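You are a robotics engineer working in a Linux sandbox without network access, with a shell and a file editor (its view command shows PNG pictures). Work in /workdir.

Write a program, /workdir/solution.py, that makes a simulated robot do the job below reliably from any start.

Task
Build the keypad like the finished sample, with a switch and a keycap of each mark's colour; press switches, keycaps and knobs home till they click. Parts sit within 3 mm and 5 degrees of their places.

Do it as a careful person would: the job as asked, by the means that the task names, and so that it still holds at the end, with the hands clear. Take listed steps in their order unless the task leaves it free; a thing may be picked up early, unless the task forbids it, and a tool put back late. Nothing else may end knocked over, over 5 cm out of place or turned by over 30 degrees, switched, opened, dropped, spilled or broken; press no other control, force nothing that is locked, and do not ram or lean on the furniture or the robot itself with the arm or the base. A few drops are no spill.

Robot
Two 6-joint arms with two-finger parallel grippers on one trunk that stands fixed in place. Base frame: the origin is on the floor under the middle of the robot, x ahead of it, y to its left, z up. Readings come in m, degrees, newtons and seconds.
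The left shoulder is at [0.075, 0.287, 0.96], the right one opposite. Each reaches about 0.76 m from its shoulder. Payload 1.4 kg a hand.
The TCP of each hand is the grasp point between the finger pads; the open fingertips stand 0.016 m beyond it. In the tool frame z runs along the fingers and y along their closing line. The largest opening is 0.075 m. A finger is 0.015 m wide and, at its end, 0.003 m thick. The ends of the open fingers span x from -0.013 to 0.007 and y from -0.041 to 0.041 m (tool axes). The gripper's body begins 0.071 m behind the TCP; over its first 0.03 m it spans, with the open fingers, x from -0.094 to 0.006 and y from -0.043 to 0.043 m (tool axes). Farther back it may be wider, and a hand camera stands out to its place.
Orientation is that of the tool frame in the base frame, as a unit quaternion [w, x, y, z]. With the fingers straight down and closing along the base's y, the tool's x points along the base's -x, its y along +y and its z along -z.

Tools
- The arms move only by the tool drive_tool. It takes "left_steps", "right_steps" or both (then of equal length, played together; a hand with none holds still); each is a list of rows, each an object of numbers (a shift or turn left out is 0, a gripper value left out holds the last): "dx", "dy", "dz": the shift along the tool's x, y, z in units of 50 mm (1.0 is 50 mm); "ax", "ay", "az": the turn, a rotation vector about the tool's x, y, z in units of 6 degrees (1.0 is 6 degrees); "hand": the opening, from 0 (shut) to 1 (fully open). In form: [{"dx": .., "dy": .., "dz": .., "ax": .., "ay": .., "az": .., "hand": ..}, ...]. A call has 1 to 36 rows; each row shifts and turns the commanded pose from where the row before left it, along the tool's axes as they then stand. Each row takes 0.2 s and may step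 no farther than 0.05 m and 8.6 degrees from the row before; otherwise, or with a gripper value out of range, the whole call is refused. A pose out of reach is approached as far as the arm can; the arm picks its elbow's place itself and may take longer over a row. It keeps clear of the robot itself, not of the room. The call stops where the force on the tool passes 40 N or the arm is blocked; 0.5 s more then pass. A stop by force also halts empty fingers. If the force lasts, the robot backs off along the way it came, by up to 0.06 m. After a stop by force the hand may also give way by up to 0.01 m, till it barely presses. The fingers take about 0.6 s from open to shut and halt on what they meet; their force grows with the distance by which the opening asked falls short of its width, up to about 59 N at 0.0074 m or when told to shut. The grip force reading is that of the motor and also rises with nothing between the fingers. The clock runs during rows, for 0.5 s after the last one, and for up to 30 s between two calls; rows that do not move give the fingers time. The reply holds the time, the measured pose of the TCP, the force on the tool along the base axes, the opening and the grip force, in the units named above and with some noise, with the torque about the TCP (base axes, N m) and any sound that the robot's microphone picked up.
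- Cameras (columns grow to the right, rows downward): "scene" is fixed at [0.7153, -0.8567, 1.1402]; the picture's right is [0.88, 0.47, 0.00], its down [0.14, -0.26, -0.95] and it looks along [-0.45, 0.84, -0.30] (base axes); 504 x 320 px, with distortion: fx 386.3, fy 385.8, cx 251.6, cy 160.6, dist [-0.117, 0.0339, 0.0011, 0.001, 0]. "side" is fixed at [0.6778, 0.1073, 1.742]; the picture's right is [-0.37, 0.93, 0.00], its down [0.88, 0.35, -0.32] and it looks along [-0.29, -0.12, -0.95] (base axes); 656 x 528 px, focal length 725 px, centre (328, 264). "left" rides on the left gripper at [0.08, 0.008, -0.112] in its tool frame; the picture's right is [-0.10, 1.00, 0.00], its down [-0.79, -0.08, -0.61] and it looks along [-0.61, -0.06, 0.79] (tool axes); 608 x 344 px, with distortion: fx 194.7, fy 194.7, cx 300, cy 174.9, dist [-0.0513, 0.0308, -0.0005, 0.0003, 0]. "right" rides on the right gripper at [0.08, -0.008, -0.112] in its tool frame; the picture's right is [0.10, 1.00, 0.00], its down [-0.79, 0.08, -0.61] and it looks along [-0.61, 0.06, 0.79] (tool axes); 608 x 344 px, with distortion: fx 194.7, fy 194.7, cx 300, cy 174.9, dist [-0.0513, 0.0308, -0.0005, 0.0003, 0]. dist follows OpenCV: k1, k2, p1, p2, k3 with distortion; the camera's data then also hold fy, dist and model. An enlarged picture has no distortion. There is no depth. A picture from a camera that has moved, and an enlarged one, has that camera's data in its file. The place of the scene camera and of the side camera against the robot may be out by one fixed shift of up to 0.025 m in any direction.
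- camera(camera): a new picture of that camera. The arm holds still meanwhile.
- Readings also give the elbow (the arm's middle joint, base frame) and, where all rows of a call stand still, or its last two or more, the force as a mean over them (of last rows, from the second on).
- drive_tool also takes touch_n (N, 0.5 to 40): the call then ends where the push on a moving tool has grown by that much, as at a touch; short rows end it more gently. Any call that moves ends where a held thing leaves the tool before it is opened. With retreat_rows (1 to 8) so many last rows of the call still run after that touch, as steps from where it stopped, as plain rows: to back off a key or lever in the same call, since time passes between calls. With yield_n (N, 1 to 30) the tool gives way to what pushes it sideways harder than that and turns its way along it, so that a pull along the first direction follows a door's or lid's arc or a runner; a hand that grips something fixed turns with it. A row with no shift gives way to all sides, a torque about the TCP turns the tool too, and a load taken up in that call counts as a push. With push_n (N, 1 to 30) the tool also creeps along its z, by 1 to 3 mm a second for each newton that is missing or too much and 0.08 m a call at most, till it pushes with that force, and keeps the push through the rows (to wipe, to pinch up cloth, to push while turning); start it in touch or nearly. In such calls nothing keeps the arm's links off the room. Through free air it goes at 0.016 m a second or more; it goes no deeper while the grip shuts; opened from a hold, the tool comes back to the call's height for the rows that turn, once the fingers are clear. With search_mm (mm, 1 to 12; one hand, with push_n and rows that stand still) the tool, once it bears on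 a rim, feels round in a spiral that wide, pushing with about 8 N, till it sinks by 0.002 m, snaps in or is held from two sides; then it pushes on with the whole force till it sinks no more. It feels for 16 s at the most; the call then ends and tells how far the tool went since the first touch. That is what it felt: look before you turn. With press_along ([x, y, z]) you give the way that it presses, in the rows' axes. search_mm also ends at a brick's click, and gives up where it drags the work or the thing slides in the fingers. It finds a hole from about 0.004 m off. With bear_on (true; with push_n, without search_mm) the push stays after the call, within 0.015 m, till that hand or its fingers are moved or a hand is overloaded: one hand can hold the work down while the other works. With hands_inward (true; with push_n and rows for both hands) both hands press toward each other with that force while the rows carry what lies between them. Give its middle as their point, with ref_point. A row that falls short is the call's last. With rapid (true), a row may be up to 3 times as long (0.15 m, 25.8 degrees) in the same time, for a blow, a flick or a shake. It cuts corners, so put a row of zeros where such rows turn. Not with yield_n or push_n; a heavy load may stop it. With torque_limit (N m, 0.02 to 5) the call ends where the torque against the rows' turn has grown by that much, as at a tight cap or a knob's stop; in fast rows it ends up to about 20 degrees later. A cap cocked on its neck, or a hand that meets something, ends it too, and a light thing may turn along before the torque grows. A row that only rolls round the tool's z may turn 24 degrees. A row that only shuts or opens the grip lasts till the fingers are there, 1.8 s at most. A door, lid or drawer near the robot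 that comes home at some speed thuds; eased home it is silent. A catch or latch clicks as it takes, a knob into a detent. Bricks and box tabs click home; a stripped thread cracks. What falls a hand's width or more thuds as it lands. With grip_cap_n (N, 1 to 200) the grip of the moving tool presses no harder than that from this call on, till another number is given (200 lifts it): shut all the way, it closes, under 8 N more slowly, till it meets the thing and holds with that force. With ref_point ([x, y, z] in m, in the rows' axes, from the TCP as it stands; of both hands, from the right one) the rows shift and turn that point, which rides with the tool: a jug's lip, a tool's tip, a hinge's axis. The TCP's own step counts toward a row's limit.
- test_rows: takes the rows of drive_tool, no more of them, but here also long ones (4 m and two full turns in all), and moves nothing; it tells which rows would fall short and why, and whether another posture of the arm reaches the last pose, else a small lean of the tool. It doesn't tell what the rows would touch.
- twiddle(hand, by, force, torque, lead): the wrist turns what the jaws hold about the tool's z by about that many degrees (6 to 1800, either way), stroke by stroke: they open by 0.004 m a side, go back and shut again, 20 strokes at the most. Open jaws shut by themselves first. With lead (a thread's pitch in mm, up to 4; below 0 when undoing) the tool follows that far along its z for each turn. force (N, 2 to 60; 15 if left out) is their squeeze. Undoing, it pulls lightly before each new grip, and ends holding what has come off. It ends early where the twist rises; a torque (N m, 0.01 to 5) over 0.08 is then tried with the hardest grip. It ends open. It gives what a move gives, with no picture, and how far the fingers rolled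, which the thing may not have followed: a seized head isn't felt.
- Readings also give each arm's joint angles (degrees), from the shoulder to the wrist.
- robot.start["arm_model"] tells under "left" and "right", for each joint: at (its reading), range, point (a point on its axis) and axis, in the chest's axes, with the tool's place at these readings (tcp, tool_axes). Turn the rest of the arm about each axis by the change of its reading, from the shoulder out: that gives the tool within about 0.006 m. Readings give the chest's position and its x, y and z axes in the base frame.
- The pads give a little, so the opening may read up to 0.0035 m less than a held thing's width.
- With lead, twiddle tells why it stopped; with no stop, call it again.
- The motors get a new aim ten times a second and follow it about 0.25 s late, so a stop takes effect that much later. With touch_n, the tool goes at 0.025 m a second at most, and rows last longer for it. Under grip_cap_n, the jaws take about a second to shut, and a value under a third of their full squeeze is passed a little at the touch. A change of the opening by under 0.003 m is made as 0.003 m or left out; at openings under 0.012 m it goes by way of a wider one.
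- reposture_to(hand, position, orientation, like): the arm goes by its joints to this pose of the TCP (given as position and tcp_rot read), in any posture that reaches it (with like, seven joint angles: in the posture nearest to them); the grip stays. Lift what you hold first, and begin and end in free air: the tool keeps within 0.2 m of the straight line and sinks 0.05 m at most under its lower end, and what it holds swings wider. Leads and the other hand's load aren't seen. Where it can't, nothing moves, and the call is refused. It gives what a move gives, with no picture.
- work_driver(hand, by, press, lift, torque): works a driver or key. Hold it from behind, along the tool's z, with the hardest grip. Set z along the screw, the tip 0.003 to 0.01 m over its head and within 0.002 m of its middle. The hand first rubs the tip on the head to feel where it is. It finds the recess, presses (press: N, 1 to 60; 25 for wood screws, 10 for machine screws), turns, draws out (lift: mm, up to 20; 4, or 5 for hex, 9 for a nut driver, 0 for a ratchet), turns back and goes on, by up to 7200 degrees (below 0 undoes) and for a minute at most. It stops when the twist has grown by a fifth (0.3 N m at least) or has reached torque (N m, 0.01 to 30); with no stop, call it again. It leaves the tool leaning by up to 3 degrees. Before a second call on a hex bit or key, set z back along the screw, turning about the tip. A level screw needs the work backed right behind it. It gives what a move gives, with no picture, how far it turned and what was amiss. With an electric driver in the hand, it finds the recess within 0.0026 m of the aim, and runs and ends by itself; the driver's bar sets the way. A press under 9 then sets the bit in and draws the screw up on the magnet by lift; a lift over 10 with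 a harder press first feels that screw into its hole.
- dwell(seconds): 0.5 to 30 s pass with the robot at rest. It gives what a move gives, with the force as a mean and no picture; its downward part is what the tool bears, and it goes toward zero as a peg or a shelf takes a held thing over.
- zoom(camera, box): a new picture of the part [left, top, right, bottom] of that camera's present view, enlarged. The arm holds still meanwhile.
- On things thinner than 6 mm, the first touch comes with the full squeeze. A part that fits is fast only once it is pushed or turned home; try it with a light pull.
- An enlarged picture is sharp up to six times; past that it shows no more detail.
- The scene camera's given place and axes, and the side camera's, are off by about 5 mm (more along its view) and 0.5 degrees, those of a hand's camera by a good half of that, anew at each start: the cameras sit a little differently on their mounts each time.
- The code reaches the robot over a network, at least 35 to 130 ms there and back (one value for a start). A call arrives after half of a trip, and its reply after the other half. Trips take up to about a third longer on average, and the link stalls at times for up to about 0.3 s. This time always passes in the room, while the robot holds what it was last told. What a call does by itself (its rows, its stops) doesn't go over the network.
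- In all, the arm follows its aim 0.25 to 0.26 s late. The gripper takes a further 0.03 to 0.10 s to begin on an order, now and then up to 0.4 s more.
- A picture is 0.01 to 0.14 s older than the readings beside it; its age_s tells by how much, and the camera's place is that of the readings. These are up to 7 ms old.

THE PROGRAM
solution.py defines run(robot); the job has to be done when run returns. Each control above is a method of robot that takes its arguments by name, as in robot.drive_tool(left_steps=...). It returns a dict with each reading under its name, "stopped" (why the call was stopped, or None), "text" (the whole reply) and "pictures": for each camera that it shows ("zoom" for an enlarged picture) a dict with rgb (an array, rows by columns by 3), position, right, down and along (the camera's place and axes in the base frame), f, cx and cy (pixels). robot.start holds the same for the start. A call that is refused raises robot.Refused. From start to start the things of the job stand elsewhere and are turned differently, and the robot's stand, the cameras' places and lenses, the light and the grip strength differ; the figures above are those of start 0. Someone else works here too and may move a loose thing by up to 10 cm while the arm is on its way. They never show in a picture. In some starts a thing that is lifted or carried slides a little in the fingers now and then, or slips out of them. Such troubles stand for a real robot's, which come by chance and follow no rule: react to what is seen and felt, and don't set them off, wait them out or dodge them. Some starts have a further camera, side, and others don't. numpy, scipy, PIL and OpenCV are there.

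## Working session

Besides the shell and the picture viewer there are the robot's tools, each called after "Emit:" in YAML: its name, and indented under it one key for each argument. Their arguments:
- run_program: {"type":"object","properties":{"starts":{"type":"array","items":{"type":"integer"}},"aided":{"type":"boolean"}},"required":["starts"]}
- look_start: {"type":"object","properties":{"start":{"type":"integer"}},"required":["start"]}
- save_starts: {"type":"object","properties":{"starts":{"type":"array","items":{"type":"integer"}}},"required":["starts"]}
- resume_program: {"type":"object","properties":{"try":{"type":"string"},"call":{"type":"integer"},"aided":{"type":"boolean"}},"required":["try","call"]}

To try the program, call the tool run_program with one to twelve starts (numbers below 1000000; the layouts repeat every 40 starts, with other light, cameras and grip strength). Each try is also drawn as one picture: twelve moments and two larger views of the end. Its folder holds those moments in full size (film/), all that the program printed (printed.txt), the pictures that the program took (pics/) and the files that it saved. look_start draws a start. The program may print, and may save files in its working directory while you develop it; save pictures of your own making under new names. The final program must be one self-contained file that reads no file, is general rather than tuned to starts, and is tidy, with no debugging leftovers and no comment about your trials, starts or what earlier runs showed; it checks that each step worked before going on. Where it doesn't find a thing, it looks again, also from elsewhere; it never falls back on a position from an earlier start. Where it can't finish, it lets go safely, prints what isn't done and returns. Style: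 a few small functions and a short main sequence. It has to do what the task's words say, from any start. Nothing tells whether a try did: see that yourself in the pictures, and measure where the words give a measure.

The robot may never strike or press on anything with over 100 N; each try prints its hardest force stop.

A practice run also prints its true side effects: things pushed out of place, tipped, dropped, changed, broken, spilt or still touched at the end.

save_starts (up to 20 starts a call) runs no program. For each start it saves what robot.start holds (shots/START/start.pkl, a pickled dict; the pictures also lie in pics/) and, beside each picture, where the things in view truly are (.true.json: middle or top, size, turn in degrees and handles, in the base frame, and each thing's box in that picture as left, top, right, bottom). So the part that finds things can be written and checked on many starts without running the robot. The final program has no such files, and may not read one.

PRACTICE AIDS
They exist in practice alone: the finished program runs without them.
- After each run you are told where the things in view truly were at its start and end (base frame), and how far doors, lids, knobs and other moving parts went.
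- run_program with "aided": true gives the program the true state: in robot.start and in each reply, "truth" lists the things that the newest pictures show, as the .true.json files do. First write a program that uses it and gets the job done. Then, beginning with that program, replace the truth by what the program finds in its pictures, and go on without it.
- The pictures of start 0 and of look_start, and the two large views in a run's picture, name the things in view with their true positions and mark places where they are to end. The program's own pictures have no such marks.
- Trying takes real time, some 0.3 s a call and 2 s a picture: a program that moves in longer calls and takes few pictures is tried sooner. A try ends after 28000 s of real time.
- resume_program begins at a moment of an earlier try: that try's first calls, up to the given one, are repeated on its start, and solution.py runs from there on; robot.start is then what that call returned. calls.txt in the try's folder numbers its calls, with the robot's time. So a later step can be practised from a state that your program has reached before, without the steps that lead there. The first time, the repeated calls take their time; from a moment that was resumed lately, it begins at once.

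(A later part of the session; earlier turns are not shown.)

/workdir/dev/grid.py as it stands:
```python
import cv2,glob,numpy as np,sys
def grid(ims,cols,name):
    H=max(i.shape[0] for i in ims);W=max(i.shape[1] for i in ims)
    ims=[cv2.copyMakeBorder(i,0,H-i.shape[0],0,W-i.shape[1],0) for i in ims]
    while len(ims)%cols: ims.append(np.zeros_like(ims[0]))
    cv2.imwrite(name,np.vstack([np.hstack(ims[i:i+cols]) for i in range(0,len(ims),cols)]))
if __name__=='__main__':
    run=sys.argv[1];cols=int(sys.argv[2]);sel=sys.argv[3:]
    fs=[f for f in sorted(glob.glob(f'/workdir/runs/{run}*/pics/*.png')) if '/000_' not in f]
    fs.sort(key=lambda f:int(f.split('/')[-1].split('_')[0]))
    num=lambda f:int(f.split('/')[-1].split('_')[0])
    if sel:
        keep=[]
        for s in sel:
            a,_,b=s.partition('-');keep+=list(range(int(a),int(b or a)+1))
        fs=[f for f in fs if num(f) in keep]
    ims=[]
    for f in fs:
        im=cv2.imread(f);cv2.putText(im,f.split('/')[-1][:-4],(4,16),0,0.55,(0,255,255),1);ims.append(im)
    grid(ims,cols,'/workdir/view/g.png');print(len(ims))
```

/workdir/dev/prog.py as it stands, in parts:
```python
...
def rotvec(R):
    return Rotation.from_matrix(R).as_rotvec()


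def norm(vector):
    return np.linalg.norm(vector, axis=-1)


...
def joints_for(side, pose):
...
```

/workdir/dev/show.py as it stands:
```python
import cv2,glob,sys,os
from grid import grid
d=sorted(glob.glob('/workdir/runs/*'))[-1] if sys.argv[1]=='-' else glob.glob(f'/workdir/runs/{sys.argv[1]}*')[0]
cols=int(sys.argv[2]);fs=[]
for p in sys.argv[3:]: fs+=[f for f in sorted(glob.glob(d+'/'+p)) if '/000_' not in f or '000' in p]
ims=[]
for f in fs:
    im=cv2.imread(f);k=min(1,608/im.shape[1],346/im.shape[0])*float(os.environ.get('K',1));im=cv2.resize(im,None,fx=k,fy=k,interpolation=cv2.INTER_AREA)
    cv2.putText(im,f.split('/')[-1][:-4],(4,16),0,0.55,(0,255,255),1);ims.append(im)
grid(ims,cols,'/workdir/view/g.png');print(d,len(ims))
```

View /workdir/view/g.png

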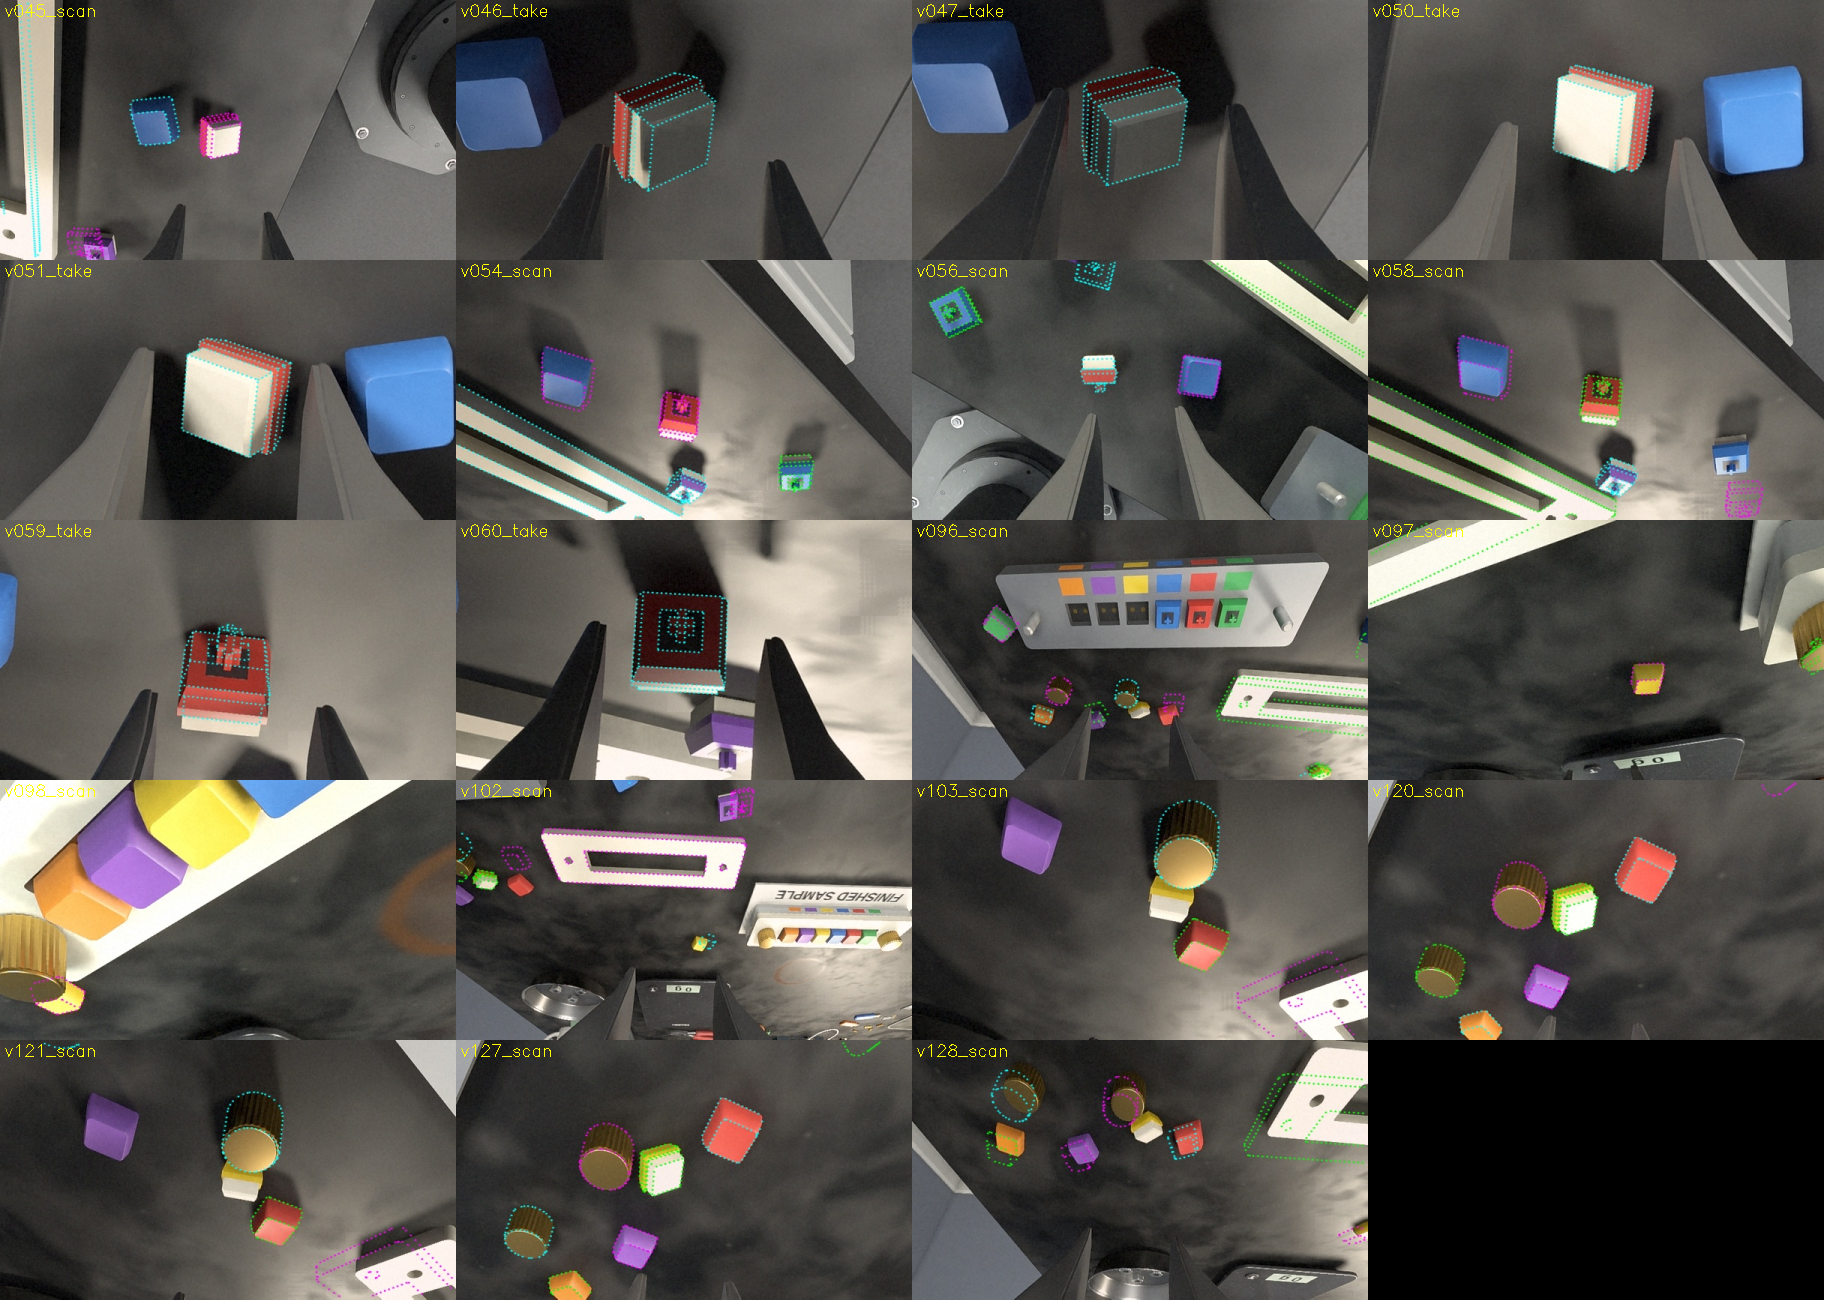

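```bash
cd /workdir/runs/036_start3018; grep "^==\|^!!\|heard\|inspect\|POKE\|plan" log.txt | sed 's/np.float64//g; s/  */ /g' | cut -c1-120 | sed -n '/== red switch/,/== purple keycap/p' | head -80; grep "SHORT" log.txt | sed 's/  */ /g' | cut -c1-140 | sort | uniq -c | sort -rn | head -8
```

```text
== red switch t=228.6 real 150
 plan w16 red switch left cost 12.3 tilt 20 from <[401.9 246.3 757.2] [ 0.7 -0. -16.6]> q0.57 to <[470. -50. 750.] [ 0. 
 plan w16 red switch right cost 8.6 tilt 24 from <[475.8 -47.7 749. ] [ -1.4 -0.3 -30.2]> q0.76 to <[-28.6 0. 9.4] [ 0. 
!! red switch: it slipped out of the fingers
== red switch t=283.2 real 174
 plan w16 red switch right cost 13.6 tilt 24 from <[523.7 -89.4 748.8] [ -0.7 -0. -15.2]> q0.75 to <[-28.6 0. 9.4] [ 0. 
 inspect v053 <[ 0.2 -0.2 1.2] [ 0. -0.2 1.2]> q0.82
 POKE
 heard snap
 inspect v058 <[ 0.2 -0.3 0.2] [-0.4 -0. 0.2]> q0.81
== blue switch t=354.1 real 221
 plan w16 blue switch right cost 8.6 tilt 24 from <[359.1 0.4 750. ] [-1.1 -0.3 -7.4]> q0.76 to <[-9.5 0. 9.4] [ 0. 0. 9
 inspect v068 <[ 0.1 -0.2 1.4] [ 0.1 -0.2 1.4]> q0.82
 POKE
 heard snap
 inspect v073 <[ 0. -0.3 0.2] [-0.1 0.2 0.2]> q0.81
== yellow switch t=417.2 real 264
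 plan w16 yellow switch right cost 8.6 tilt 24 from <[ 432.5 -117.6 748.7] [ -1.1 0. -19.8]> q0.80 to <[9.5 0. 9.4] [ 0.
!! yellow switch: it slipped out of the fingers
== yellow switch t=438.0 real 276
 plan w16 yellow switch right cost 13.3 tilt 20 from <[ 464.9 -144. 748.9] [-0.2 0.2 17.4]> q0.74 to <[9.5 0. 9.4] [ 0. 
 inspect v088 <[ 0.1 -0.3 1.6] [0.1 0.2 1.3]> q0.85
 POKE
 heard snap
 inspect v093 <[ 0.2 -0.4 0.3] [-0.1 0.1 0.1]> q0.79
== purple switch t=510.4 real 332
 plan w16 purple switch right cost 7.6 tilt 20 from <[ 370.3 -139.7 748.5] [-0.8 0.2 8. ]> q0.75 to <[28.6 0. 9.4] [ 0. 
 inspect v102 <[ 0.1 -0.3 1.4] [ 0.2 -0.2 2. ]> q0.79
 POKE
 heard snap
 inspect v107 <[ 0. -0.3 0.2] [-0.1 0.2 0.1]> q0.83
== orange switch t=571.3 real 377
 plan w16 orange switch right cost 7.3 tilt 20 from <[359.8 69.9 751. ] [-0.5 -0.3 14.2]> q0.75 to <[47.6 0. 9.4] [ 0. 0
!! orange switch: it slipped out of the fingers
== orange switch t=594.2 real 390
 plan w16 orange switch right cost 12.2 tilt 20 from <[355.5 68.5 751.1] [ 0. 0.3 13.2]> q0.64 to <[47.6 0. 9.4] [ 0. 0.
 inspect v126 <[-0.1 -0.3 1.4] [ 0.1 -0. -0.8]> q0.84
 POKE
 heard snap
 inspect v131 <[ 0.1 -0.3 0.2] [-0.1 0.1 0.1]> q0.83
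== green keycap t=699.9 real 479
 plan w18 green keycap right cost 8.2 tilt 32 from <[523.4 26.8 747.2] [-0.1 -1.8 -2.3]> q0.81 to <[-47.6 0. 20.4] [ 0. 
 heard snap
 inspect v143 <[ 0. -0.4 0.7] [-0.1 0.2 0.2]> q0.85
== red keycap t=746.2 real 509
 plan w18 red keycap right cost 36.3 tilt 28 from <[ 432.8 -199.1 749.6] [ -1.5 -0.6 -60.5]> q0.91 to <[-28.6 0. 20.4] [
!! red keycap: it slipped out of the fingers
== red keycap t=778.3 real 528
 plan w18 red keycap right cost 0.9 TOPPLED4 tilt 20 from <[ 483.2 -135.9 752. ] [ -0.8 1.1 -61. ]> q0.86 to <[ 500. -18
 plan w18 red keycap right cost 30.4 tilt 40 from <[ 497.4 -179.7 742.5] [-0.2 -1.9 -1.6]> q0.75 to <[-28.6 0. 20.4] [ 0
 heard snap
 inspect v164 <[ 0.1 -0.1 0.4] [ 0.1 0.5 -0.1]> q0.90
== blue keycap t=874.0 real 597
 plan w18 blue keycap left cost 13.8 tilt 16 from <[335.8 150.7 753.5] [-0.5 -0.1 29. ]> q0.75 to <[ 360. -120. 750.] [ 
 plan w18 blue keycap right cost 10.3 tilt 0 from <[ 366.5 -116.2 751.5] [-0.2 0.2 32.4]> q0.69 to <[-9.5 0. 20.4] [0. 0
!! blue keycap: it is out of reach this way
== blue keycap t=955.1 real 650
 plan w18 blue keycap right cost 34.8 tilt 24 from <[ 364.7 -108.4 742.6] [ 0.4 1.4 33.3]> q0.83 to <[-9.5 0. 20.4] [ 0.
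 heard snap
 heard pop
 inspect v188 <[-0.3 0.1 0.4] [0.6 0.1 2.1]> q0.63
 POKE
 inspect v193 <[ 0. -0.3 1. ] [2.3 0. 0. ]> q0.73
 POKE
 inspect v198 <[ 0. -0.4 1. ] [2.3 0.2 0.3]> q0.76
 POKE
 inspect v203 <[ 0. -0.3 0.8] [ 1.9 -0. 0. ]> q0.73
!! Not done: blue keycap
== yellow keycap t=1088.7 real 754
 plan w18 yellow keycap left cost 37.1 tilt 16 from <[550.5 93.3 757.1] [ 0.7 -1.5 -23.9]> q0.83 to <[ 360. -120. 750.] 
 plan w18 yellow keycap right cost 33.6 tilt 20 from <[ 365.3 -114.6 748.1] [ 0.9 -1.2 32.2]> q0.70 to <[ 9.5 0. 20.4] [
!! yellow keycap: it slipped out of the fingers
== yellow keycap t=1148.8 real 789
 plan w18 yellow keycap right cost 39.0 tilt 20 from <[ 435.7 -119.1 748.9] [ 0.2 -0.2 24.5]> q0.72 to <[ 9.5 0. 20.4] [
 heard snap
 heard pop
 inspect v224 <[-0. -0.2 0.6] [1.3 0.2 0.1]> q0.67
 POKE
 inspect v229 <[ 0. -0.2 0.7] [ 1.6 -0.4 -0.7]> q0.77
 POKE
      4  SHORT left h n: row 3 (row 3: the arm can't take that pose from this posture; short by 0.011 m and 0.0 degrees)
      3  SHORT left h n: row 9 (row 9: the arm can't take that pose from this posture; short by 0.012 m and 2.0 degrees)
      3  SHORT left h n: row 4 (row 4: the arm can't take that pose from this posture; short by 0.005 m and 1.0 degrees)
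      3  SHORT left h n: row 3 (row 3: the arm can't take that pose from this posture; short by 0.012 m and 0.0 degrees)
      3  SHORT left h n: row 2 (row 2: the arm can't take that pose from this posture; short by 0.007 m and 0.0 degrees)
      2  SHORT left h n: row 9 (row 9: the arm can't take that pose from this posture; short by 0.013 m and 2.0 degrees)
      2  SHORT left h n: row 3 (row 3: the arm can't take that pose from this posture; short by 0.01 m and 0.0 degrees)
      2  SHORT left h n: row 2 (row 2: the arm can't take that pose from this posture; short by 0.012 m and 0.0 degrees)
```

```bash
cd /workdir/runs/036_start2020; grep -v "^   press\|^   take" log.txt | grep -v "scan v[0-9]* [0-9]* \[\]" | sed 's/np.float64//g; s/  */ /g' | cut -c1-170 | sed -n '/== red switch/,/== blue switch/p' | head -24
```

```text
== red switch t=225.9 real 148
 plan w16 red switch right cost 4.1 tilt 24 from <[577.8 -89.7 758.8] [-1.1 -1.6 43.6]> q0.78 to <[410. -40. 750.] [ 0. 0. -30.]> STOP-OVER
 gripped 14.3 lag [-0.5 -1. -4.6]
 plan w16 red switch left cost 2.2 tilt 12 from <[409.6 -69.8 756.9] [ -0.3 0.2 -26.8]> q0.62 to <[-28.6 0. 9.4] [0. 0. 0.]> 
 gripped 14.3 lag [-2.5 0.4 -3.9]
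 DROP injected row 12/25 from <[405.9 -66.4 834.6] [ 41.2 161.9 -6.9]> to <[422.8 254.1 824. ] [119.6 119.2 -15.2]>
!! red switch: it slipped out of the fingers
== red switch t=295.0 real 178
 scan v048 14 [(('switch', 'red'), 0, <[434.2 163.7 751.1] [-0.8 1.3 1.8]>, (0.35))]
 scan v056 14 [(('switch', 'red'), 3, <[422.7 173.4 754.9] [-0. 4. 8.9]>, (0.4))]
 scan v064 14 [(('switch', 'red'), 3, <[424.6 172.6 755.1] [-0. 2. 8.7]>, (0.35))]
 scan v072 14 [(('switch', 'red'), 3, <[423.9 174.8 756. ] [-0. 3.5 8.4]>, (0.38))]
 scan v080 14 [(('switch', 'red'), 3, <[426.1 172.2 755.4] [0.1 3.1 8.4]>, (0.33))]
 scan v088 14 [(('switch', 'red'), 3, <[424.7 173.7 756.3] [-0.1 4.7 9. ]>, (0.39))]
 scan v096 14 [(('switch', 'red'), 3, <[425.2 171.7 753.8] [-0.2 4. 9.5]>, (0.35))]
!! red switch: it is not where it was seen
== red switch t=601.4 real 481
 scan v104 14 [(('switch', 'red'), 3, <[425.4 171.6 754.1] [0. 3.1 9.1]>, (0.36))]
 scan v112 14 [(('switch', 'red'), 3, <[423.5 174.5 755.9] [-0.1 3.2 8.1]>, (0.33))]
 scan v120 14 [(('switch', 'red'), 3, <[425.7 173.4 756.1] [0. 4.2 8.8]>, (0.37))]
 scan v121 14 [(('switch', 'red'), 0, <[433. 178.2 765.7] [-14.9 -2. 178. ]>, 0.46)]
 plan w16 red switch left cost 2.4 TOPPLED0 tilt 32 from <[433. 178.2 765.7] [-14.9 -2. 178. ]> q0.46 to <[500. 240. 754.6] [ 33.4 -57.8 53.4]> STOP-OVER
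!! red switch: it is not where it was seen
== red switch t=763.1 real 629
```

```bash
cd /workdir/runs; cat 0[23]*/log.txt | grep "heard" | sed 's/^ *//' | sort | uniq -c | sort -rn | head; for d in 02[0-9]* 030*; do [ -f $d/log.txt ] && grep -H -B3 -A3 "slipped out" $d/log.txt | grep -v "END" | sed 's/np.float64//g; s/  */ /g' | cut -c1-190; done | head -60; for d in 02[6-9]* 030*; do [ -f $d/log.txt ] && echo $d $(grep -c SLID $d/log.txt) $(grep "heard" $d/log.txt | grep -o "snap" | wc -l) $(grep -c "heard.*pop" $d/log.txt); done | paste - - -
```

```text
    354 heard snap
      4 heard pop
      2 heard thud
      1 heard thud, thud
      1 heard snap, pop
      1 heard pop, pop
024_start31/log.txt- see v233 case q0.63 held q0.87 d[ 0.1 -0. 0.5] rel <[-0.6 -0.2 3.2] [ 0.2 -0.1 0.5]> rim 4.2
024_start31/log.txt- STOP stopped in row 11 (right hand): the held thing left the tool; the commanded pose is now the measured one
024_start31/log.txt- heard snap
024_start31/log.txt:!! blue keycap: it slipped out of the fingers
024_start31/log.txt-== blue keycap t=1135.5 real 726
024_start31/log.txt- scan v234 10
024_start31/log.txt- scan v235 10
025_start14/log.txt- gripped 14.8 lag [ 3.3 -8.4 -3.1]
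025_start14/log.txt- STOP stopped in row 4 (right hand): the held thing left the tool; the commanded pose is now the measured one
025_start14/log.txt- heard thud
025_start14/log.txt:!! case: it slipped out of the fingers
025_start14/log.txt-site <[ 510. -250. 752.] [ 0. 0. 159.5]> case <[593.3 -71.2 750.7] [ -0. -0. -170.5]> t=98.4
025_start14/log.txt- scan v015 14
025_start14/log.txt- plan orange switch right cost 0.0 tilt 0 from <[ 499.9 -227.3 752.7] [ 0.1 0.4 -16.2]> q0.59 to <[ 450. -310. 750.] [ 0. 0. -90.]> STOP-OVER
--
025_start14/log.txt- carried v022 [0.89] <[ 426.8 -224.1 798. ] [ 1.9 3.7 54.7]>
025_start14/log.txt- see v023 W case q0.88
025_start14/log.txt-site None case <[ 504.9 -251.2 751.5] [ 0. 0. 158.8]> t=154.2
025_start31/log.txt- take v014 q0.91 tip [-1.7 0.8 17.5] lean 0.1
025_start31/log.txt- gripped 5.0 lag [-0.7 -0.9 -4. ]
025_start31/log.txt- STOP stopped in row 6 (right hand): the held thing left the tool; the commanded pose is now the measured one
025_start31/log.txt:!! case: it slipped out of the fingers
025_start31/log.txt-site <[420. 180. 752.] [ -0. -0. -93.]> case <[618.6 -14.4 754.9] [ 0. 0. -78.]> t=100.9
025_start31/log.txt- scan v015 15
025_start31/log.txt-site <[420. 180. 752.] [ -0. -0. -93.]> case <[618.6 -14.4 754.9] [ 0. 0. -78.]> t=109.2
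--
025_start31/log.txt- scan v144 31
025_start31/log.txt- scan v145 31
025_start31/log.txt-!! case: the case is not to be seen
029_start1059/log.txt- take v309 q0.66 tip [-2.2 0.4 5.7] lean 2.7
029_start1059/log.txt- gripped 18.5 lag [-2.9 2.9 -2.9]
029_start1059/log.txt- STOP stopped in row 7 (left hand): the held thing left the tool; the commanded pose is now the measured one
029_start1059/log.txt:!! brass knob: it slipped out of the fingers
029_start1059/log.txt-== brass knob t=1740.8 real 1261
029_start1059/log.txt- scan v310 1
029_start1059/log.txt- plan brass knob left cost 6.4 tilt 28 from <[584.8 98.6 755.9] [ 1.3 0.7 -30.2]> q0.57 to <[76. 0. 22.] [0. 0. 0.]> 
--
029_start1059/log.txt- press 16
029_start1059/log.txt- see v318 case q0.76
029_start1059/log.txt- inspect v319 <[-0.2 0.4 -0.3] [-0.3 0.1 0. ]> q0.76
026_start1 0 13 0	026_start10 0 14 0	026_start31 0 14 0
029_start1047 0 14 0	029_start1051 0 14 0	029_start1054 0 14 0
029_start1059 0 12 0	029_start1060 0 14 0	029_start1062 0 14 0
029_start1072 0 14 0	029_start1079 0 14 0	030_start2004 1 14 0
030_start2005 1 14 0	030_start2008 1 14 0	030_start2013 1 13 0
030_start2017 2 14 0	030_start2019 4 14 0	030_start2020 4 14 0
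030_start2039 2 14 0		
```

```bash
cd /workdir/runs/036_start3015; f(){ grep -v "^   press\|heard" log.txt | sed 's/np.float64//g; s/  */ /g' | cut -c1-190 | grep -v "^ gripped\|####"; }; f | grep -B4 -A5 "purple switch: it is not where\|keycap: it is not where\|keycap: the case is not\|knob: the case is not" | head -70;  f | grep -B9 -A2 "not in its seat" | head -14
```

```text
== purple switch t=2463.1 real 1949
 scan v310 14 []
 plan w16 purple switch right cost 2.2 tilt 0 from <[457.3 2.3 754.2] [ -1.5 0.3 -79.7]> q0.69 to <[28.6 0. 9.4] [0. 0. 0.]> 
 take v311 q0.82 tip [-7.6 -6.7 30.4] lean 7.3
!! purple switch: it is not where it was seen
== purple switch t=2483.2 real 1956
 scan v312 17 [(('switch', 'purple'), False, <[460. 20.3 747.1] [ 0. 0.1 10.4]>, (0.71)), (('switch', 'purple'), 1, <[ 549.8 -247.1 753.2] [ 2.4 -0.2 -144.7]>, (0.35))]
 scan v313 17 [(('switch', 'purple'), 1, <[ 549.8 -247.1 753.2] [ 2.4 -0.2 -144.7]>, (0.35)), (('switch', 'purple'), False, <[458.9 20.5 749.8] [-0. 0.1 10.7]>, (0.75))]
 plan w16 purple switch left cost 3.5 tilt 16 from <[458.9 20.5 749.8] [-0. 0.1 10.7]> q0.75 to <[410. -20. 750.] [ 0. 0. -90.]> STOP-OVER
 take v314 q0.89 tip [-0.4 0.1 22.7] lean 0.2
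--
== red keycap t=2793.6 real 2139
 scan v367 11 []
 plan w18 red keycap right cost 0.0 tilt 0 from <[ 533.9 -206.5 747.9] [ 1.3 0.6 109.2]> q0.61 to <[-28.6 0. 20.4] [0. 0. 0.]> 
 take v368 q0.78 tip [-3.2 8.4 20.9] lean 9.6
!! red keycap: it is not where it was seen
== red keycap t=2815.2 real 2150
 scan v369 11 [(('keycap', 'red'), False, <[ 529.6 -201.5 745.2] [ 0. 0.5 20.8]>, (0.82))]
 scan v370 11 [(('keycap', 'red'), False, <[ 529.6 -206.5 747.1] [ 0.6 1.2 17.9]>, 0.59)]
 plan w18 red keycap right cost 3.2 tilt 20 from <[ 529.6 -206.5 747.1] [ 1.4 0.5 107.9]> q0.59 to <[-28.6 0. 20.4] [ 0. 0. 180.]> 
 take v371 q0.78 tip [-5.6 8.8 19.3] lean 9.6
--
 take v378 q0.75 tip [-9.7 1.2 1.6] lean 7.7
 take v379 q0.76 tip [-6.7 -0. 2.1] lean 7.9
 take v380 q0.74 tip [-5.8 -1. 3. ] lean 7.8
 see v381 W case q0.22 held q0.76/0.35/0.36/0.63/0.30/0.43 d[-0.6 0.1 -0.4] rel <[ 9. -41.4 5.9] [-7.2 0.1 2.5]> rim 4.2
!! red keycap: the case is not where it was seen
== red keycap t=2920.9 real 2224
 scan v382 10 [(('keycap', 'red'), False, <[ 543.5 -199.5 745.8] [ 0. 0. 24.6]>, 1.0)]
 scan v383 10 [(('keycap', 'red'), False, <[ 540.1 -197.2 747.9] [ 0.6 -0.2 23.8]>, (0.76))]
 plan w18 red keycap right cost 2.1 tilt 16 from <[ 540.1 -197.2 747.9] [ 0.6 -0.2 23.8]> q0.76 to <[-28.6 0. 20.4] [ 0. 0. 180.]> 
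 take v384 q0.84 tip [-5.2 1.6 21.9] lean 2.1
--
 take v415 q0.86 tip [-4.1 9.8 19.7] lean 9.4
 take v416 q0.46 tip [-8.1 4.1 -0.6] lean 4.9
 take v417 q0.82 tip [-3. -0.6 1.1] lean 8.8
 take v418 q0.86 tip [-7.3 1.8 2.1] lean 9.7
!! orange keycap: it is not where it was seen
 SHORT right an: row 5 (row 5: joint 4 at its end (1 is at the shoulder); short by 0.013 m and 0.0 degrees)
== orange keycap t=3099.4 real 2348
 STOP stopped in row 16 (right hand): the arm was blocked (hand on something outside); the commanded pose is now the measured one
 OFF AIM right (<[ 550. -332.2 840. ] [ -1. 154.3 -7.8]>, <[ 541.2 -332.7 833. ] [ -1. 155.6 -7.7]>) <[ 530.9 -333.6 823.6] [ -1. 157.1 -7.7]> ['time_s: 3106.9', 'stops so far: 1']
 scan v419 7 [(('keycap', 'orange'), False, <[ 536.3 -320.4 744.1] [ 0.4 -0.8 69.1]>, (0.74))]
--
 take v471 q0.60 tip [-5.5 -5.4 24.2] lean 6.4
 take v472 q0.57 tip [-9.7 -2.8 4.3] lean 7.9
 take v473 q0.41 tip [-3.5 2.5 4.3] lean 5.6
 take v474 q0.45 tip [-7.4 0.6 7.4] lean 5.3
!! brass knob: the case is not where it was seen
== brass knob t=3492.1 real 2662
 scan v475 10 [(('knob', 'brass'), 6, <[ 405.2 -127.1 744.7] [ -6.6 -3.9 -160.8]>, (0.51)), (('knob', 'brass'), False, <[ 533.8 -206. 744.6] [ 0. 0. -88.7]>, 1.0), (('knob', 'brass'), False,
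 scan v476 10 [(('knob', 'brass'), 6, <[ 405.2 -127.1 744.7] [ -6.6 -3.9 -160.8]>, (0.51)), (('knob', 'brass'), False, <[ 400.7 -161.3 763.2] [ 0.5 -0.1 0. ]>, (0.55)), (('knob', 'brass'), F
 scan v477 9 [(('knob', 'brass'), False, <[ 525.5 -206.2 746.7] [0.1 1.2 0.1]>, (0.52)), (('knob', 'brass'), False, <[ 417.1 -146.9 757. ] [-0.1 0.9 0.1]>, (0.54))]
 scan v478 9 [(('knob', 'brass'), 6, <[ 414.1 -169.5 755.1] [ -1.1 -1.1 -145.6]>, (0.58)), (('knob', 'brass'), 6, <[ 508.9 -201. 740.9] [ -4.6 -0.4 -132.3]>, (0.45))]
 take v459 q0.67 tip [-9.6 3. 26.2] lean 4.9
 take v460 q0.53 tip [-6.1 0.5 4. ] lean 3.0
 see v461 W case q0.55 held q0.79/0.67/0.68/0.51/0.41/0.45 d[0.3 0.2 0.3] rel <[ 6.1 2. 38.8] [-4.4 10.3 -0.2]> rim 11.4
 see v462 W case q0.46 held q0.87/0.33/0.53/0.39/0.49/0.34 d[0.5 0.2 0.3] rel <[-2.2 2.2 30.9] [-8.2 9.6 1.3]> rim 11.4
 see v463 case q0.46 held q0.87/0.33/0.53/0.39/0.49/0.34 d[0.5 0.2 0.3] rel <[-2.2 2.2 30.9] [-8.2 9.6 1.3]> rim 11.4
 see v464 W case q0.36 held q0.87/0.47/0.39/0.36/0.26/0.32 d[0.5 0.1 0.3] rel <[ 4.7 -1.6 10.1] [-10.4 6.6 0.9]> rim 11.4
 see v465 case q0.36 held q0.87/0.47/0.39/0.36/0.26/0.32 d[0.5 0.1 0.3] rel <[ 4.7 -1.6 10.1] [-10.4 6.6 0.9]> rim 11.4
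 see v466 case q0.40
 inspect v467 None q0.22
!! brass knob: it is not in its seat
== brass knob t=3428.4 real 2618
 scan v468 7 [(('knob', 'brass'), False, <[ 529.2 -203.4 745.2] [0.5 1.2 0. ]>, (0.58))]
```

```bash
cd /workdir/runs/036_start3015; grep "W case\|take v\|^==\|STOP stop" log.txt | awk '/take/{if(!t)printf "%s lean %s; ", $2,$NF; t=1; next} {t=0} /W case/{printf "%s W %s; ", $2,$5; next} /STOP/{printf "STOP; "; next} {printf "\n%s %s: ", $2,$3}' | cut -c1-200 | uniq | tail -42; cd ../../dev; K=0.75 python3 show.py 036_start3015 4 'v310*jpg' 'v311*jpg' 'v36[78]*jpg' 'v381*jpg' 'v46[1-3]*jpg'
```

```text
v009 lean 1.2; v014 W q0.64; v015 lean 0.1; v020 W q0.63; 
green switch: v022 lean 5.7; v025 W q0.49; v031 W q0.72; 
red switch: v037 lean 1.2; 
red switch: v046 lean 3.5; 
red switch: v050 lean 4.2; 
red switch: 
red switch: v059 lean 4.2; 
red switch: v065 lean 3.3; v072 W q0.81; 
blue switch: v079 lean 8.5; v084 W q0.41; 
yellow switch: v091 lean 0.8; 
yellow switch: 
purple switch: v311 lean 7.3; 
purple switch: v314 lean 0.2; v321 W q0.41; v327 W q0.54; 
orange switch: v333 lean 5.0; 
orange switch: v347 lean 4.0; v349 W q0.44; 
green keycap: v356 lean 7.8; v361 W q0.38; 
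red keycap: v368 lean 9.6; 
red keycap: v371 lean 9.6; STOP; 
red keycap: v377 lean 7.6; v381 W q0.22; 
red keycap: v384 lean 2.1; v387 W q0.69; 
blue keycap: v394 lean 0.3; v396 W q0.37; 
purple keycap: v403 lean 9.4; v408 W q0.53; 
orange keycap: v415 lean 9.4; 
orange keycap: STOP; v421 lean 1.0; 
orange keycap: v428 lean 6.1; v431 W q0.37; 
white bezel: v437 lean 0.3; v442 W q0.33; 
brass knob: v451 lean 7.0; 
brass knob: v459 lean 4.9; v461 W q0.55; v462 W q0.46; v464 W q0.36; 
brass knob: v471 lean 6.4; 
brass knob: v479 lean 4.5; 
brass knob: 
brass knob: v487 lean 5.1; v491 W q0.31; v492 W q0.30; 
brass knob: v506 lean 4.0; 
brass knob: 
/workdir/runs/036_start3015 8
```

View /workdir/view/g.png

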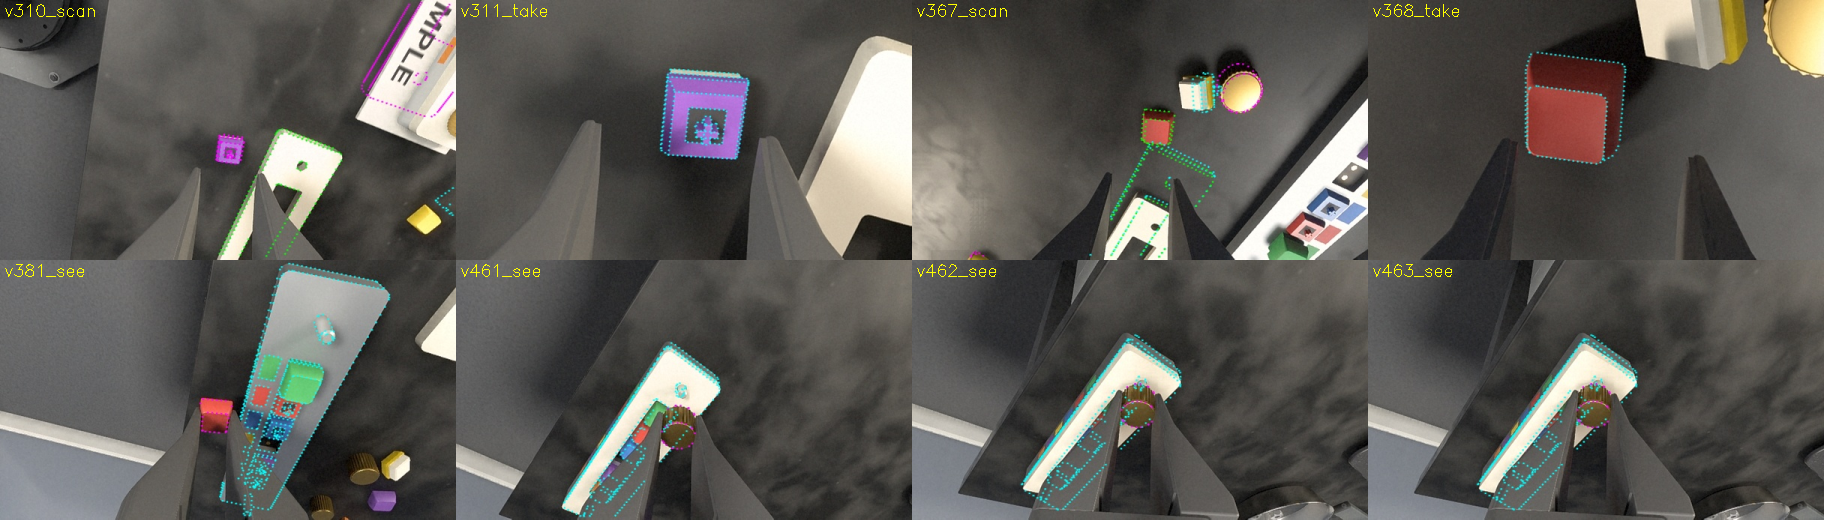

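```bash
cd /workdir/dev; cat > t16.py <<'EOF'
import sys,glob,pickle,numpy as np,prog as P
np.set_printoptions(precision=1,suppress=True)
def load(f):
    class U(pickle.Unpickler):
        def persistent_load(s,n): return P.TOPPLED[n] if isinstance(n,int) else getattr(P,n.upper())
    return U(open(f,'rb')).load()
if __name__=='__main__':
  for d in sorted(sum((glob.glob('/workdir/runs/'+a) for a in sys.argv[1:]),[])):
    fs=sorted(glob.glob(d+'/st/*.pkl'),key=lambda f:int(f.split('/')[-1][:-4]))
    S=np.array([[P.rotvec(b.arms[s].skew.R)/P.DEG for s in('left','right')] for b,k in map(load,fs)])
    if len(sys.argv)==2 and '*' not in sys.argv[1]: print(S.reshape(-1,6))
    else: print(d[14:],*[f'{s} first {S[0,i]} last {S[-1,i]} max {P.norm(S[:,i]).max():.1f}' for i,s in enumerate('LR')])
EOF
python3 t16.py 036_start3015; python3 t16.py '030*' '035*' '036*'
```

```text
[[ 0.4 -2.4 -0.2 -1.  -4.6  0.2]
 [ 0.4 -2.4 -0.2 -0.9 -4.7 -0.1]
 [ 0.4 -2.4 -0.2  4.5 -1.3 -0.3]
 [ 0.4 -2.4 -0.2 -4.7  0.5 -0.4]
 [ 0.4 -2.5 -1.  -0.1 -4.5  4. ]
 [ 1.8 -2.4 -1.7 -0.2 -4.2  3.5]
 [ 1.8 -2.4 -1.7  4.9 -0.9  3.5]
 [ 1.8 -2.4 -1.7 -5.   0.9  3.6]
 [ 1.8 -2.4 -1.7  4.7 -0.4  1.8]
 [ 1.8 -2.4 -1.7 -4.7  0.2  1.8]
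 [ 1.8 -2.4 -1.7 -5.3 -0.4  2. ]
 [ 1.8 -2.4 -1.7  4.7 -0.8  1.6]
 [ 1.8 -2.4 -1.7 -4.8  0.6  1.6]
 [ 1.8 -2.4 -1.7  7.  -2.  -0.3]]
030_start2004 L first [-0.4  1.6 -0.5] last [-0.4  1.6 -0.5] max 1.7 R first [-1.3  1.7  0.5] last [-0.8 -1.3  0. ] max 2.4
030_start2005 L first [ 3.5 -3.5 -0.3] last [-3.2 -4.  -3.2] max 6.2 R first [ 2.   2.1 -1.5] last [ 0.   2.1 -1.2] max 6.6
030_start2008 L first [-3.6 -0.9  1.3] last [-0.7  1.8  1.2] max 3.9 R first [-0.9  0.9  0.2] last [-0.9  0.9  0.2] max 1.3
030_start2013 L first [-2.4  2.9  0.1] last [-2.4  2.9  0.1] max 3.8 R first [ 2.6  3.3 -0.8] last [ 4.1 -2.3  0.2] max 5.0
030_start2017 L first [-0.5  1.3 -0.2] last [ 1.4 -0.3 -0.8] max 1.7 R first [-1.5 -1.1  0. ] last [-1.5 -1.1  0. ] max 1.9
030_start2019 L first [ 1.3  4.7 -2. ] last [-4.3  0.4 -0.7] max 6.4 R first [0. 0. 0.] last [0. 0. 0.] max 0.0
030_start2020 L first [ 1.1  2.9 -1.1] last [ 3.1  0.8 -2.5] max 4.1 R first [ 2.5  3.1 -0.7] last [ 2.5  3.1 -0.7] max 4.1
030_start2039 L first [-0.9  1.1  0. ] last [1.4 0.8 1.2] max 2.2 R first [ 1.3 -0.6 -0.2] last [ 1.3 -0.6 -0.2] max 1.4
035_start3009 L first [-1.6  3.6 -0.1] last [2.7 4.2 4. ] max 8.3 R first [0. 0. 0.] last [0. 0. 0.] max 0.0
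035_start3016 L first [ 0.9 -0.5 -0.3] last [-0.7 -0.4 -0.8] max 1.5 R first [0. 0. 0.] last [-2.9  1.4  0.9] max 3.6
036_start2020 L first [ 1.1  3.1 -1.2] last [-0.3  3.5 -3. ] max 4.6 R first [ 2.7  3.1 -0.7] last [ 3.8  3.3 -1.7] max 5.3
036_start3015 L first [ 0.4 -2.4 -0.2] last [ 1.8 -2.4 -1.7] max 3.5 R first [-1.  -4.6  0.2] last [ 7.  -2.  -0.3] max 7.3
036_start3018 L first [-1.7  3.   0. ] last [-1.7  3.   0. ] max 3.5 R first [-0.  -2.3 -0.2] last [-1.  -2.3 -2.8] max 3.9
```

```bash
cd /workdir/dev; cat > t17.py <<'EOF'
from t16 import *
tot=[]
for d in sorted(glob.glob('/workdir/runs/03[056]*')):
    fs=sorted(glob.glob(d+'/st/*.pkl'),key=lambda f:int(f.split('/')[-1][:-4]));B=[load(f)[0] for f in fs]
    for s in ('left','right'):
        rows=[]
        for b in B[1:]:
            a=b.arms[s]
            if a.parked: continue
            q=P.joints_for(s,a.tcp);v=P.rotvec(a.skew.R);w=a.tcp.R@v;w[2]=0
            sw=P.rot(-q[0]*P.UP)@w
            rows.append(np.r_[q[[0,3,4,5]],(a.tcp.R.T@w)[:2],sw[:2]]/P.DEG)
        if len(rows)>3:
            r=np.array(rows);print(d[14:],s,len(r),'roll range',np.ptp(r[:,3]).round(),'hand',r[:,4:6].mean(0),r[:,4:6].std(0),'swing',r[:,6:].mean(0),r[:,6:].std(0))
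            if d.endswith('3015') or d.endswith('2019'): print(r)
EOF
python3 t17.py
```

```text
030_start2004 right 14 roll range 84.0 hand [-1.5 -0. ] [0.2 1.2] swing [1.3 1.4] [0.3 0.3]
030_start2005 left 9 roll range 78.0 hand [-0.2 -4.7] [2.  0.6] swing [-0.5 -5.2] [0.2 0.2]
030_start2005 right 5 roll range 37.0 hand [-0.6  2.1] [0.6 0.1] swing [-0.3  2.2] [0.3 0.2]
030_start2008 left 14 roll range 105.0 hand [-2.3  1.3] [0.6 1.5] swing [ 2.  -2.3] [0.4 0.6]
030_start2013 right 14 roll range 102.0 hand [2.8 0.9] [1.5 2.6] swing [-1.4  4. ] [0.2 0.2]
030_start2017 left 14 roll range 185.0 hand [0.2 0.6] [0.8 0.7] swing [-0.4  1.1] [0.2 0.3]
030_start2019 left 14 roll range 179.0 hand [2.6 1.7] [2.9 2.3] swing [-2.   4.2] [1.5 0.6]
[[ -18.    40.     2.6    1.4    2.9    3.9   -2.9    3.9]
 [ -20.2   40.4    2.9    0.9    2.8    3.9   -2.9    3.9]
 [ -22.4   42.6    2.9    0.4    2.7    4.    -2.8    4. ]
 [ -24.5   35.3    3.1   -0.1    2.7    4.    -2.9    3.9]
 [ -26.6   37.     3.1   -0.1    2.7    4.1   -3.     4. ]
 [ -28.4   38.9    3.3   -0.4    2.6    4.2   -2.9    4.1]
 [ -21.4   62.6   -1.5   73.     3.8   -0.9   -2.     3.4]
 [ -20.7   60.7   -9.5   72.3    4.5   -1.2   -2.6    4. ]
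 [ -20.4   52.5  -16.3   74.1    5.2    3.3    1.8    6.1]
 [ -26.4   66.2   -5.1   67.1    4.5   -0.8   -2.5    3.9]
 [ -25.5   57.4  -12.8   67.7    4.7   -0.9   -2.7    4.2]
 [ -25.1   52.1  -20.    67.1    5.1   -0.6   -2.5    5. ]
 [ -18.6   56.6   -2.2 -104.4   -4.3    0.4   -1.4    4.1]
 [ -10.6   58.9    4.8  -67.3   -4.1    0.4    1.2    4. ]]
030_start2020 left 14 roll range 187.0 hand [1.3 1.8] [1.6 1.2] swing [0.3 3. ] [0.2 0.3]
030_start2039 left 14 roll range 87.0 hand [-0.   1.3] [1.  0.2] swing [1.2 1.1] [0.1 0.2]
035_start3009 left 12 roll range 88.0 hand [1.  3.4] [1.9 1.5] swing [0.7 4. ] [0.8 1. ]
035_start3016 left 8 roll range 174.0 hand [-0.4 -0.4] [0.7 0.2] swing [ 0.2 -0.8] [0.3 0.2]
035_start3016 right 5 roll range 55.0 hand [-2.5  1.9] [0.7 0.7] swing [0.5 3.3] [0.3 0.1]
036_start2020 left 12 roll range 183.0 hand [1. 2.] [1.8 1.3] swing [0.3 3. ] [0.7 0.4]
036_start3015 right 12 roll range 186.0 hand [-0.1 -1.1] [4.6 1.7] swing [ 0.4 -4.9] [0.5 0.7]
[[ 17.6  52.    0.1  -0.5  -0.9  -4.7   0.9  -4.7]
 [ 17.7  56.1   8.2 -78.5   4.5  -1.3   0.4  -4.7]
 [  6.5  54.5  -1.   90.9  -4.7   0.5   0.4  -4.7]
 [  7.1  50.3   0.4  -3.5  -0.4  -4.2   0.6  -4.2]
 [ 10.7  55.8  -0.1 -86.2   4.9  -0.6   0.3  -5. ]
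 [ 11.5  56.7   0.9  94.8  -5.    0.5   0.1  -5. ]
 [ 13.9  54.7  16.8 -82.8   3.9  -0.2  -0.2  -4. ]
 [  6.2  57.3   0.   89.2  -4.7  -0.    0.1  -4.7]
 [  0.9  57.6   0.2  83.9  -5.3  -0.6  -0.   -5.3]
 [ 10.3  56.7   0.2 -85.4   4.7  -0.7   0.3  -4.7]
 [ 13.3  59.5  -7.9  97.7  -4.9   0.6  -0.1  -5. ]
 [  9.3  59.4  -6.4 -88.    6.9  -2.1   1.9  -7. ]]
036_start3018 right 12 roll range 97.0 hand [ 0.6 -2. ] [0.7 0.6] swing [-0.4 -2.4] [0.1 0.3]
```

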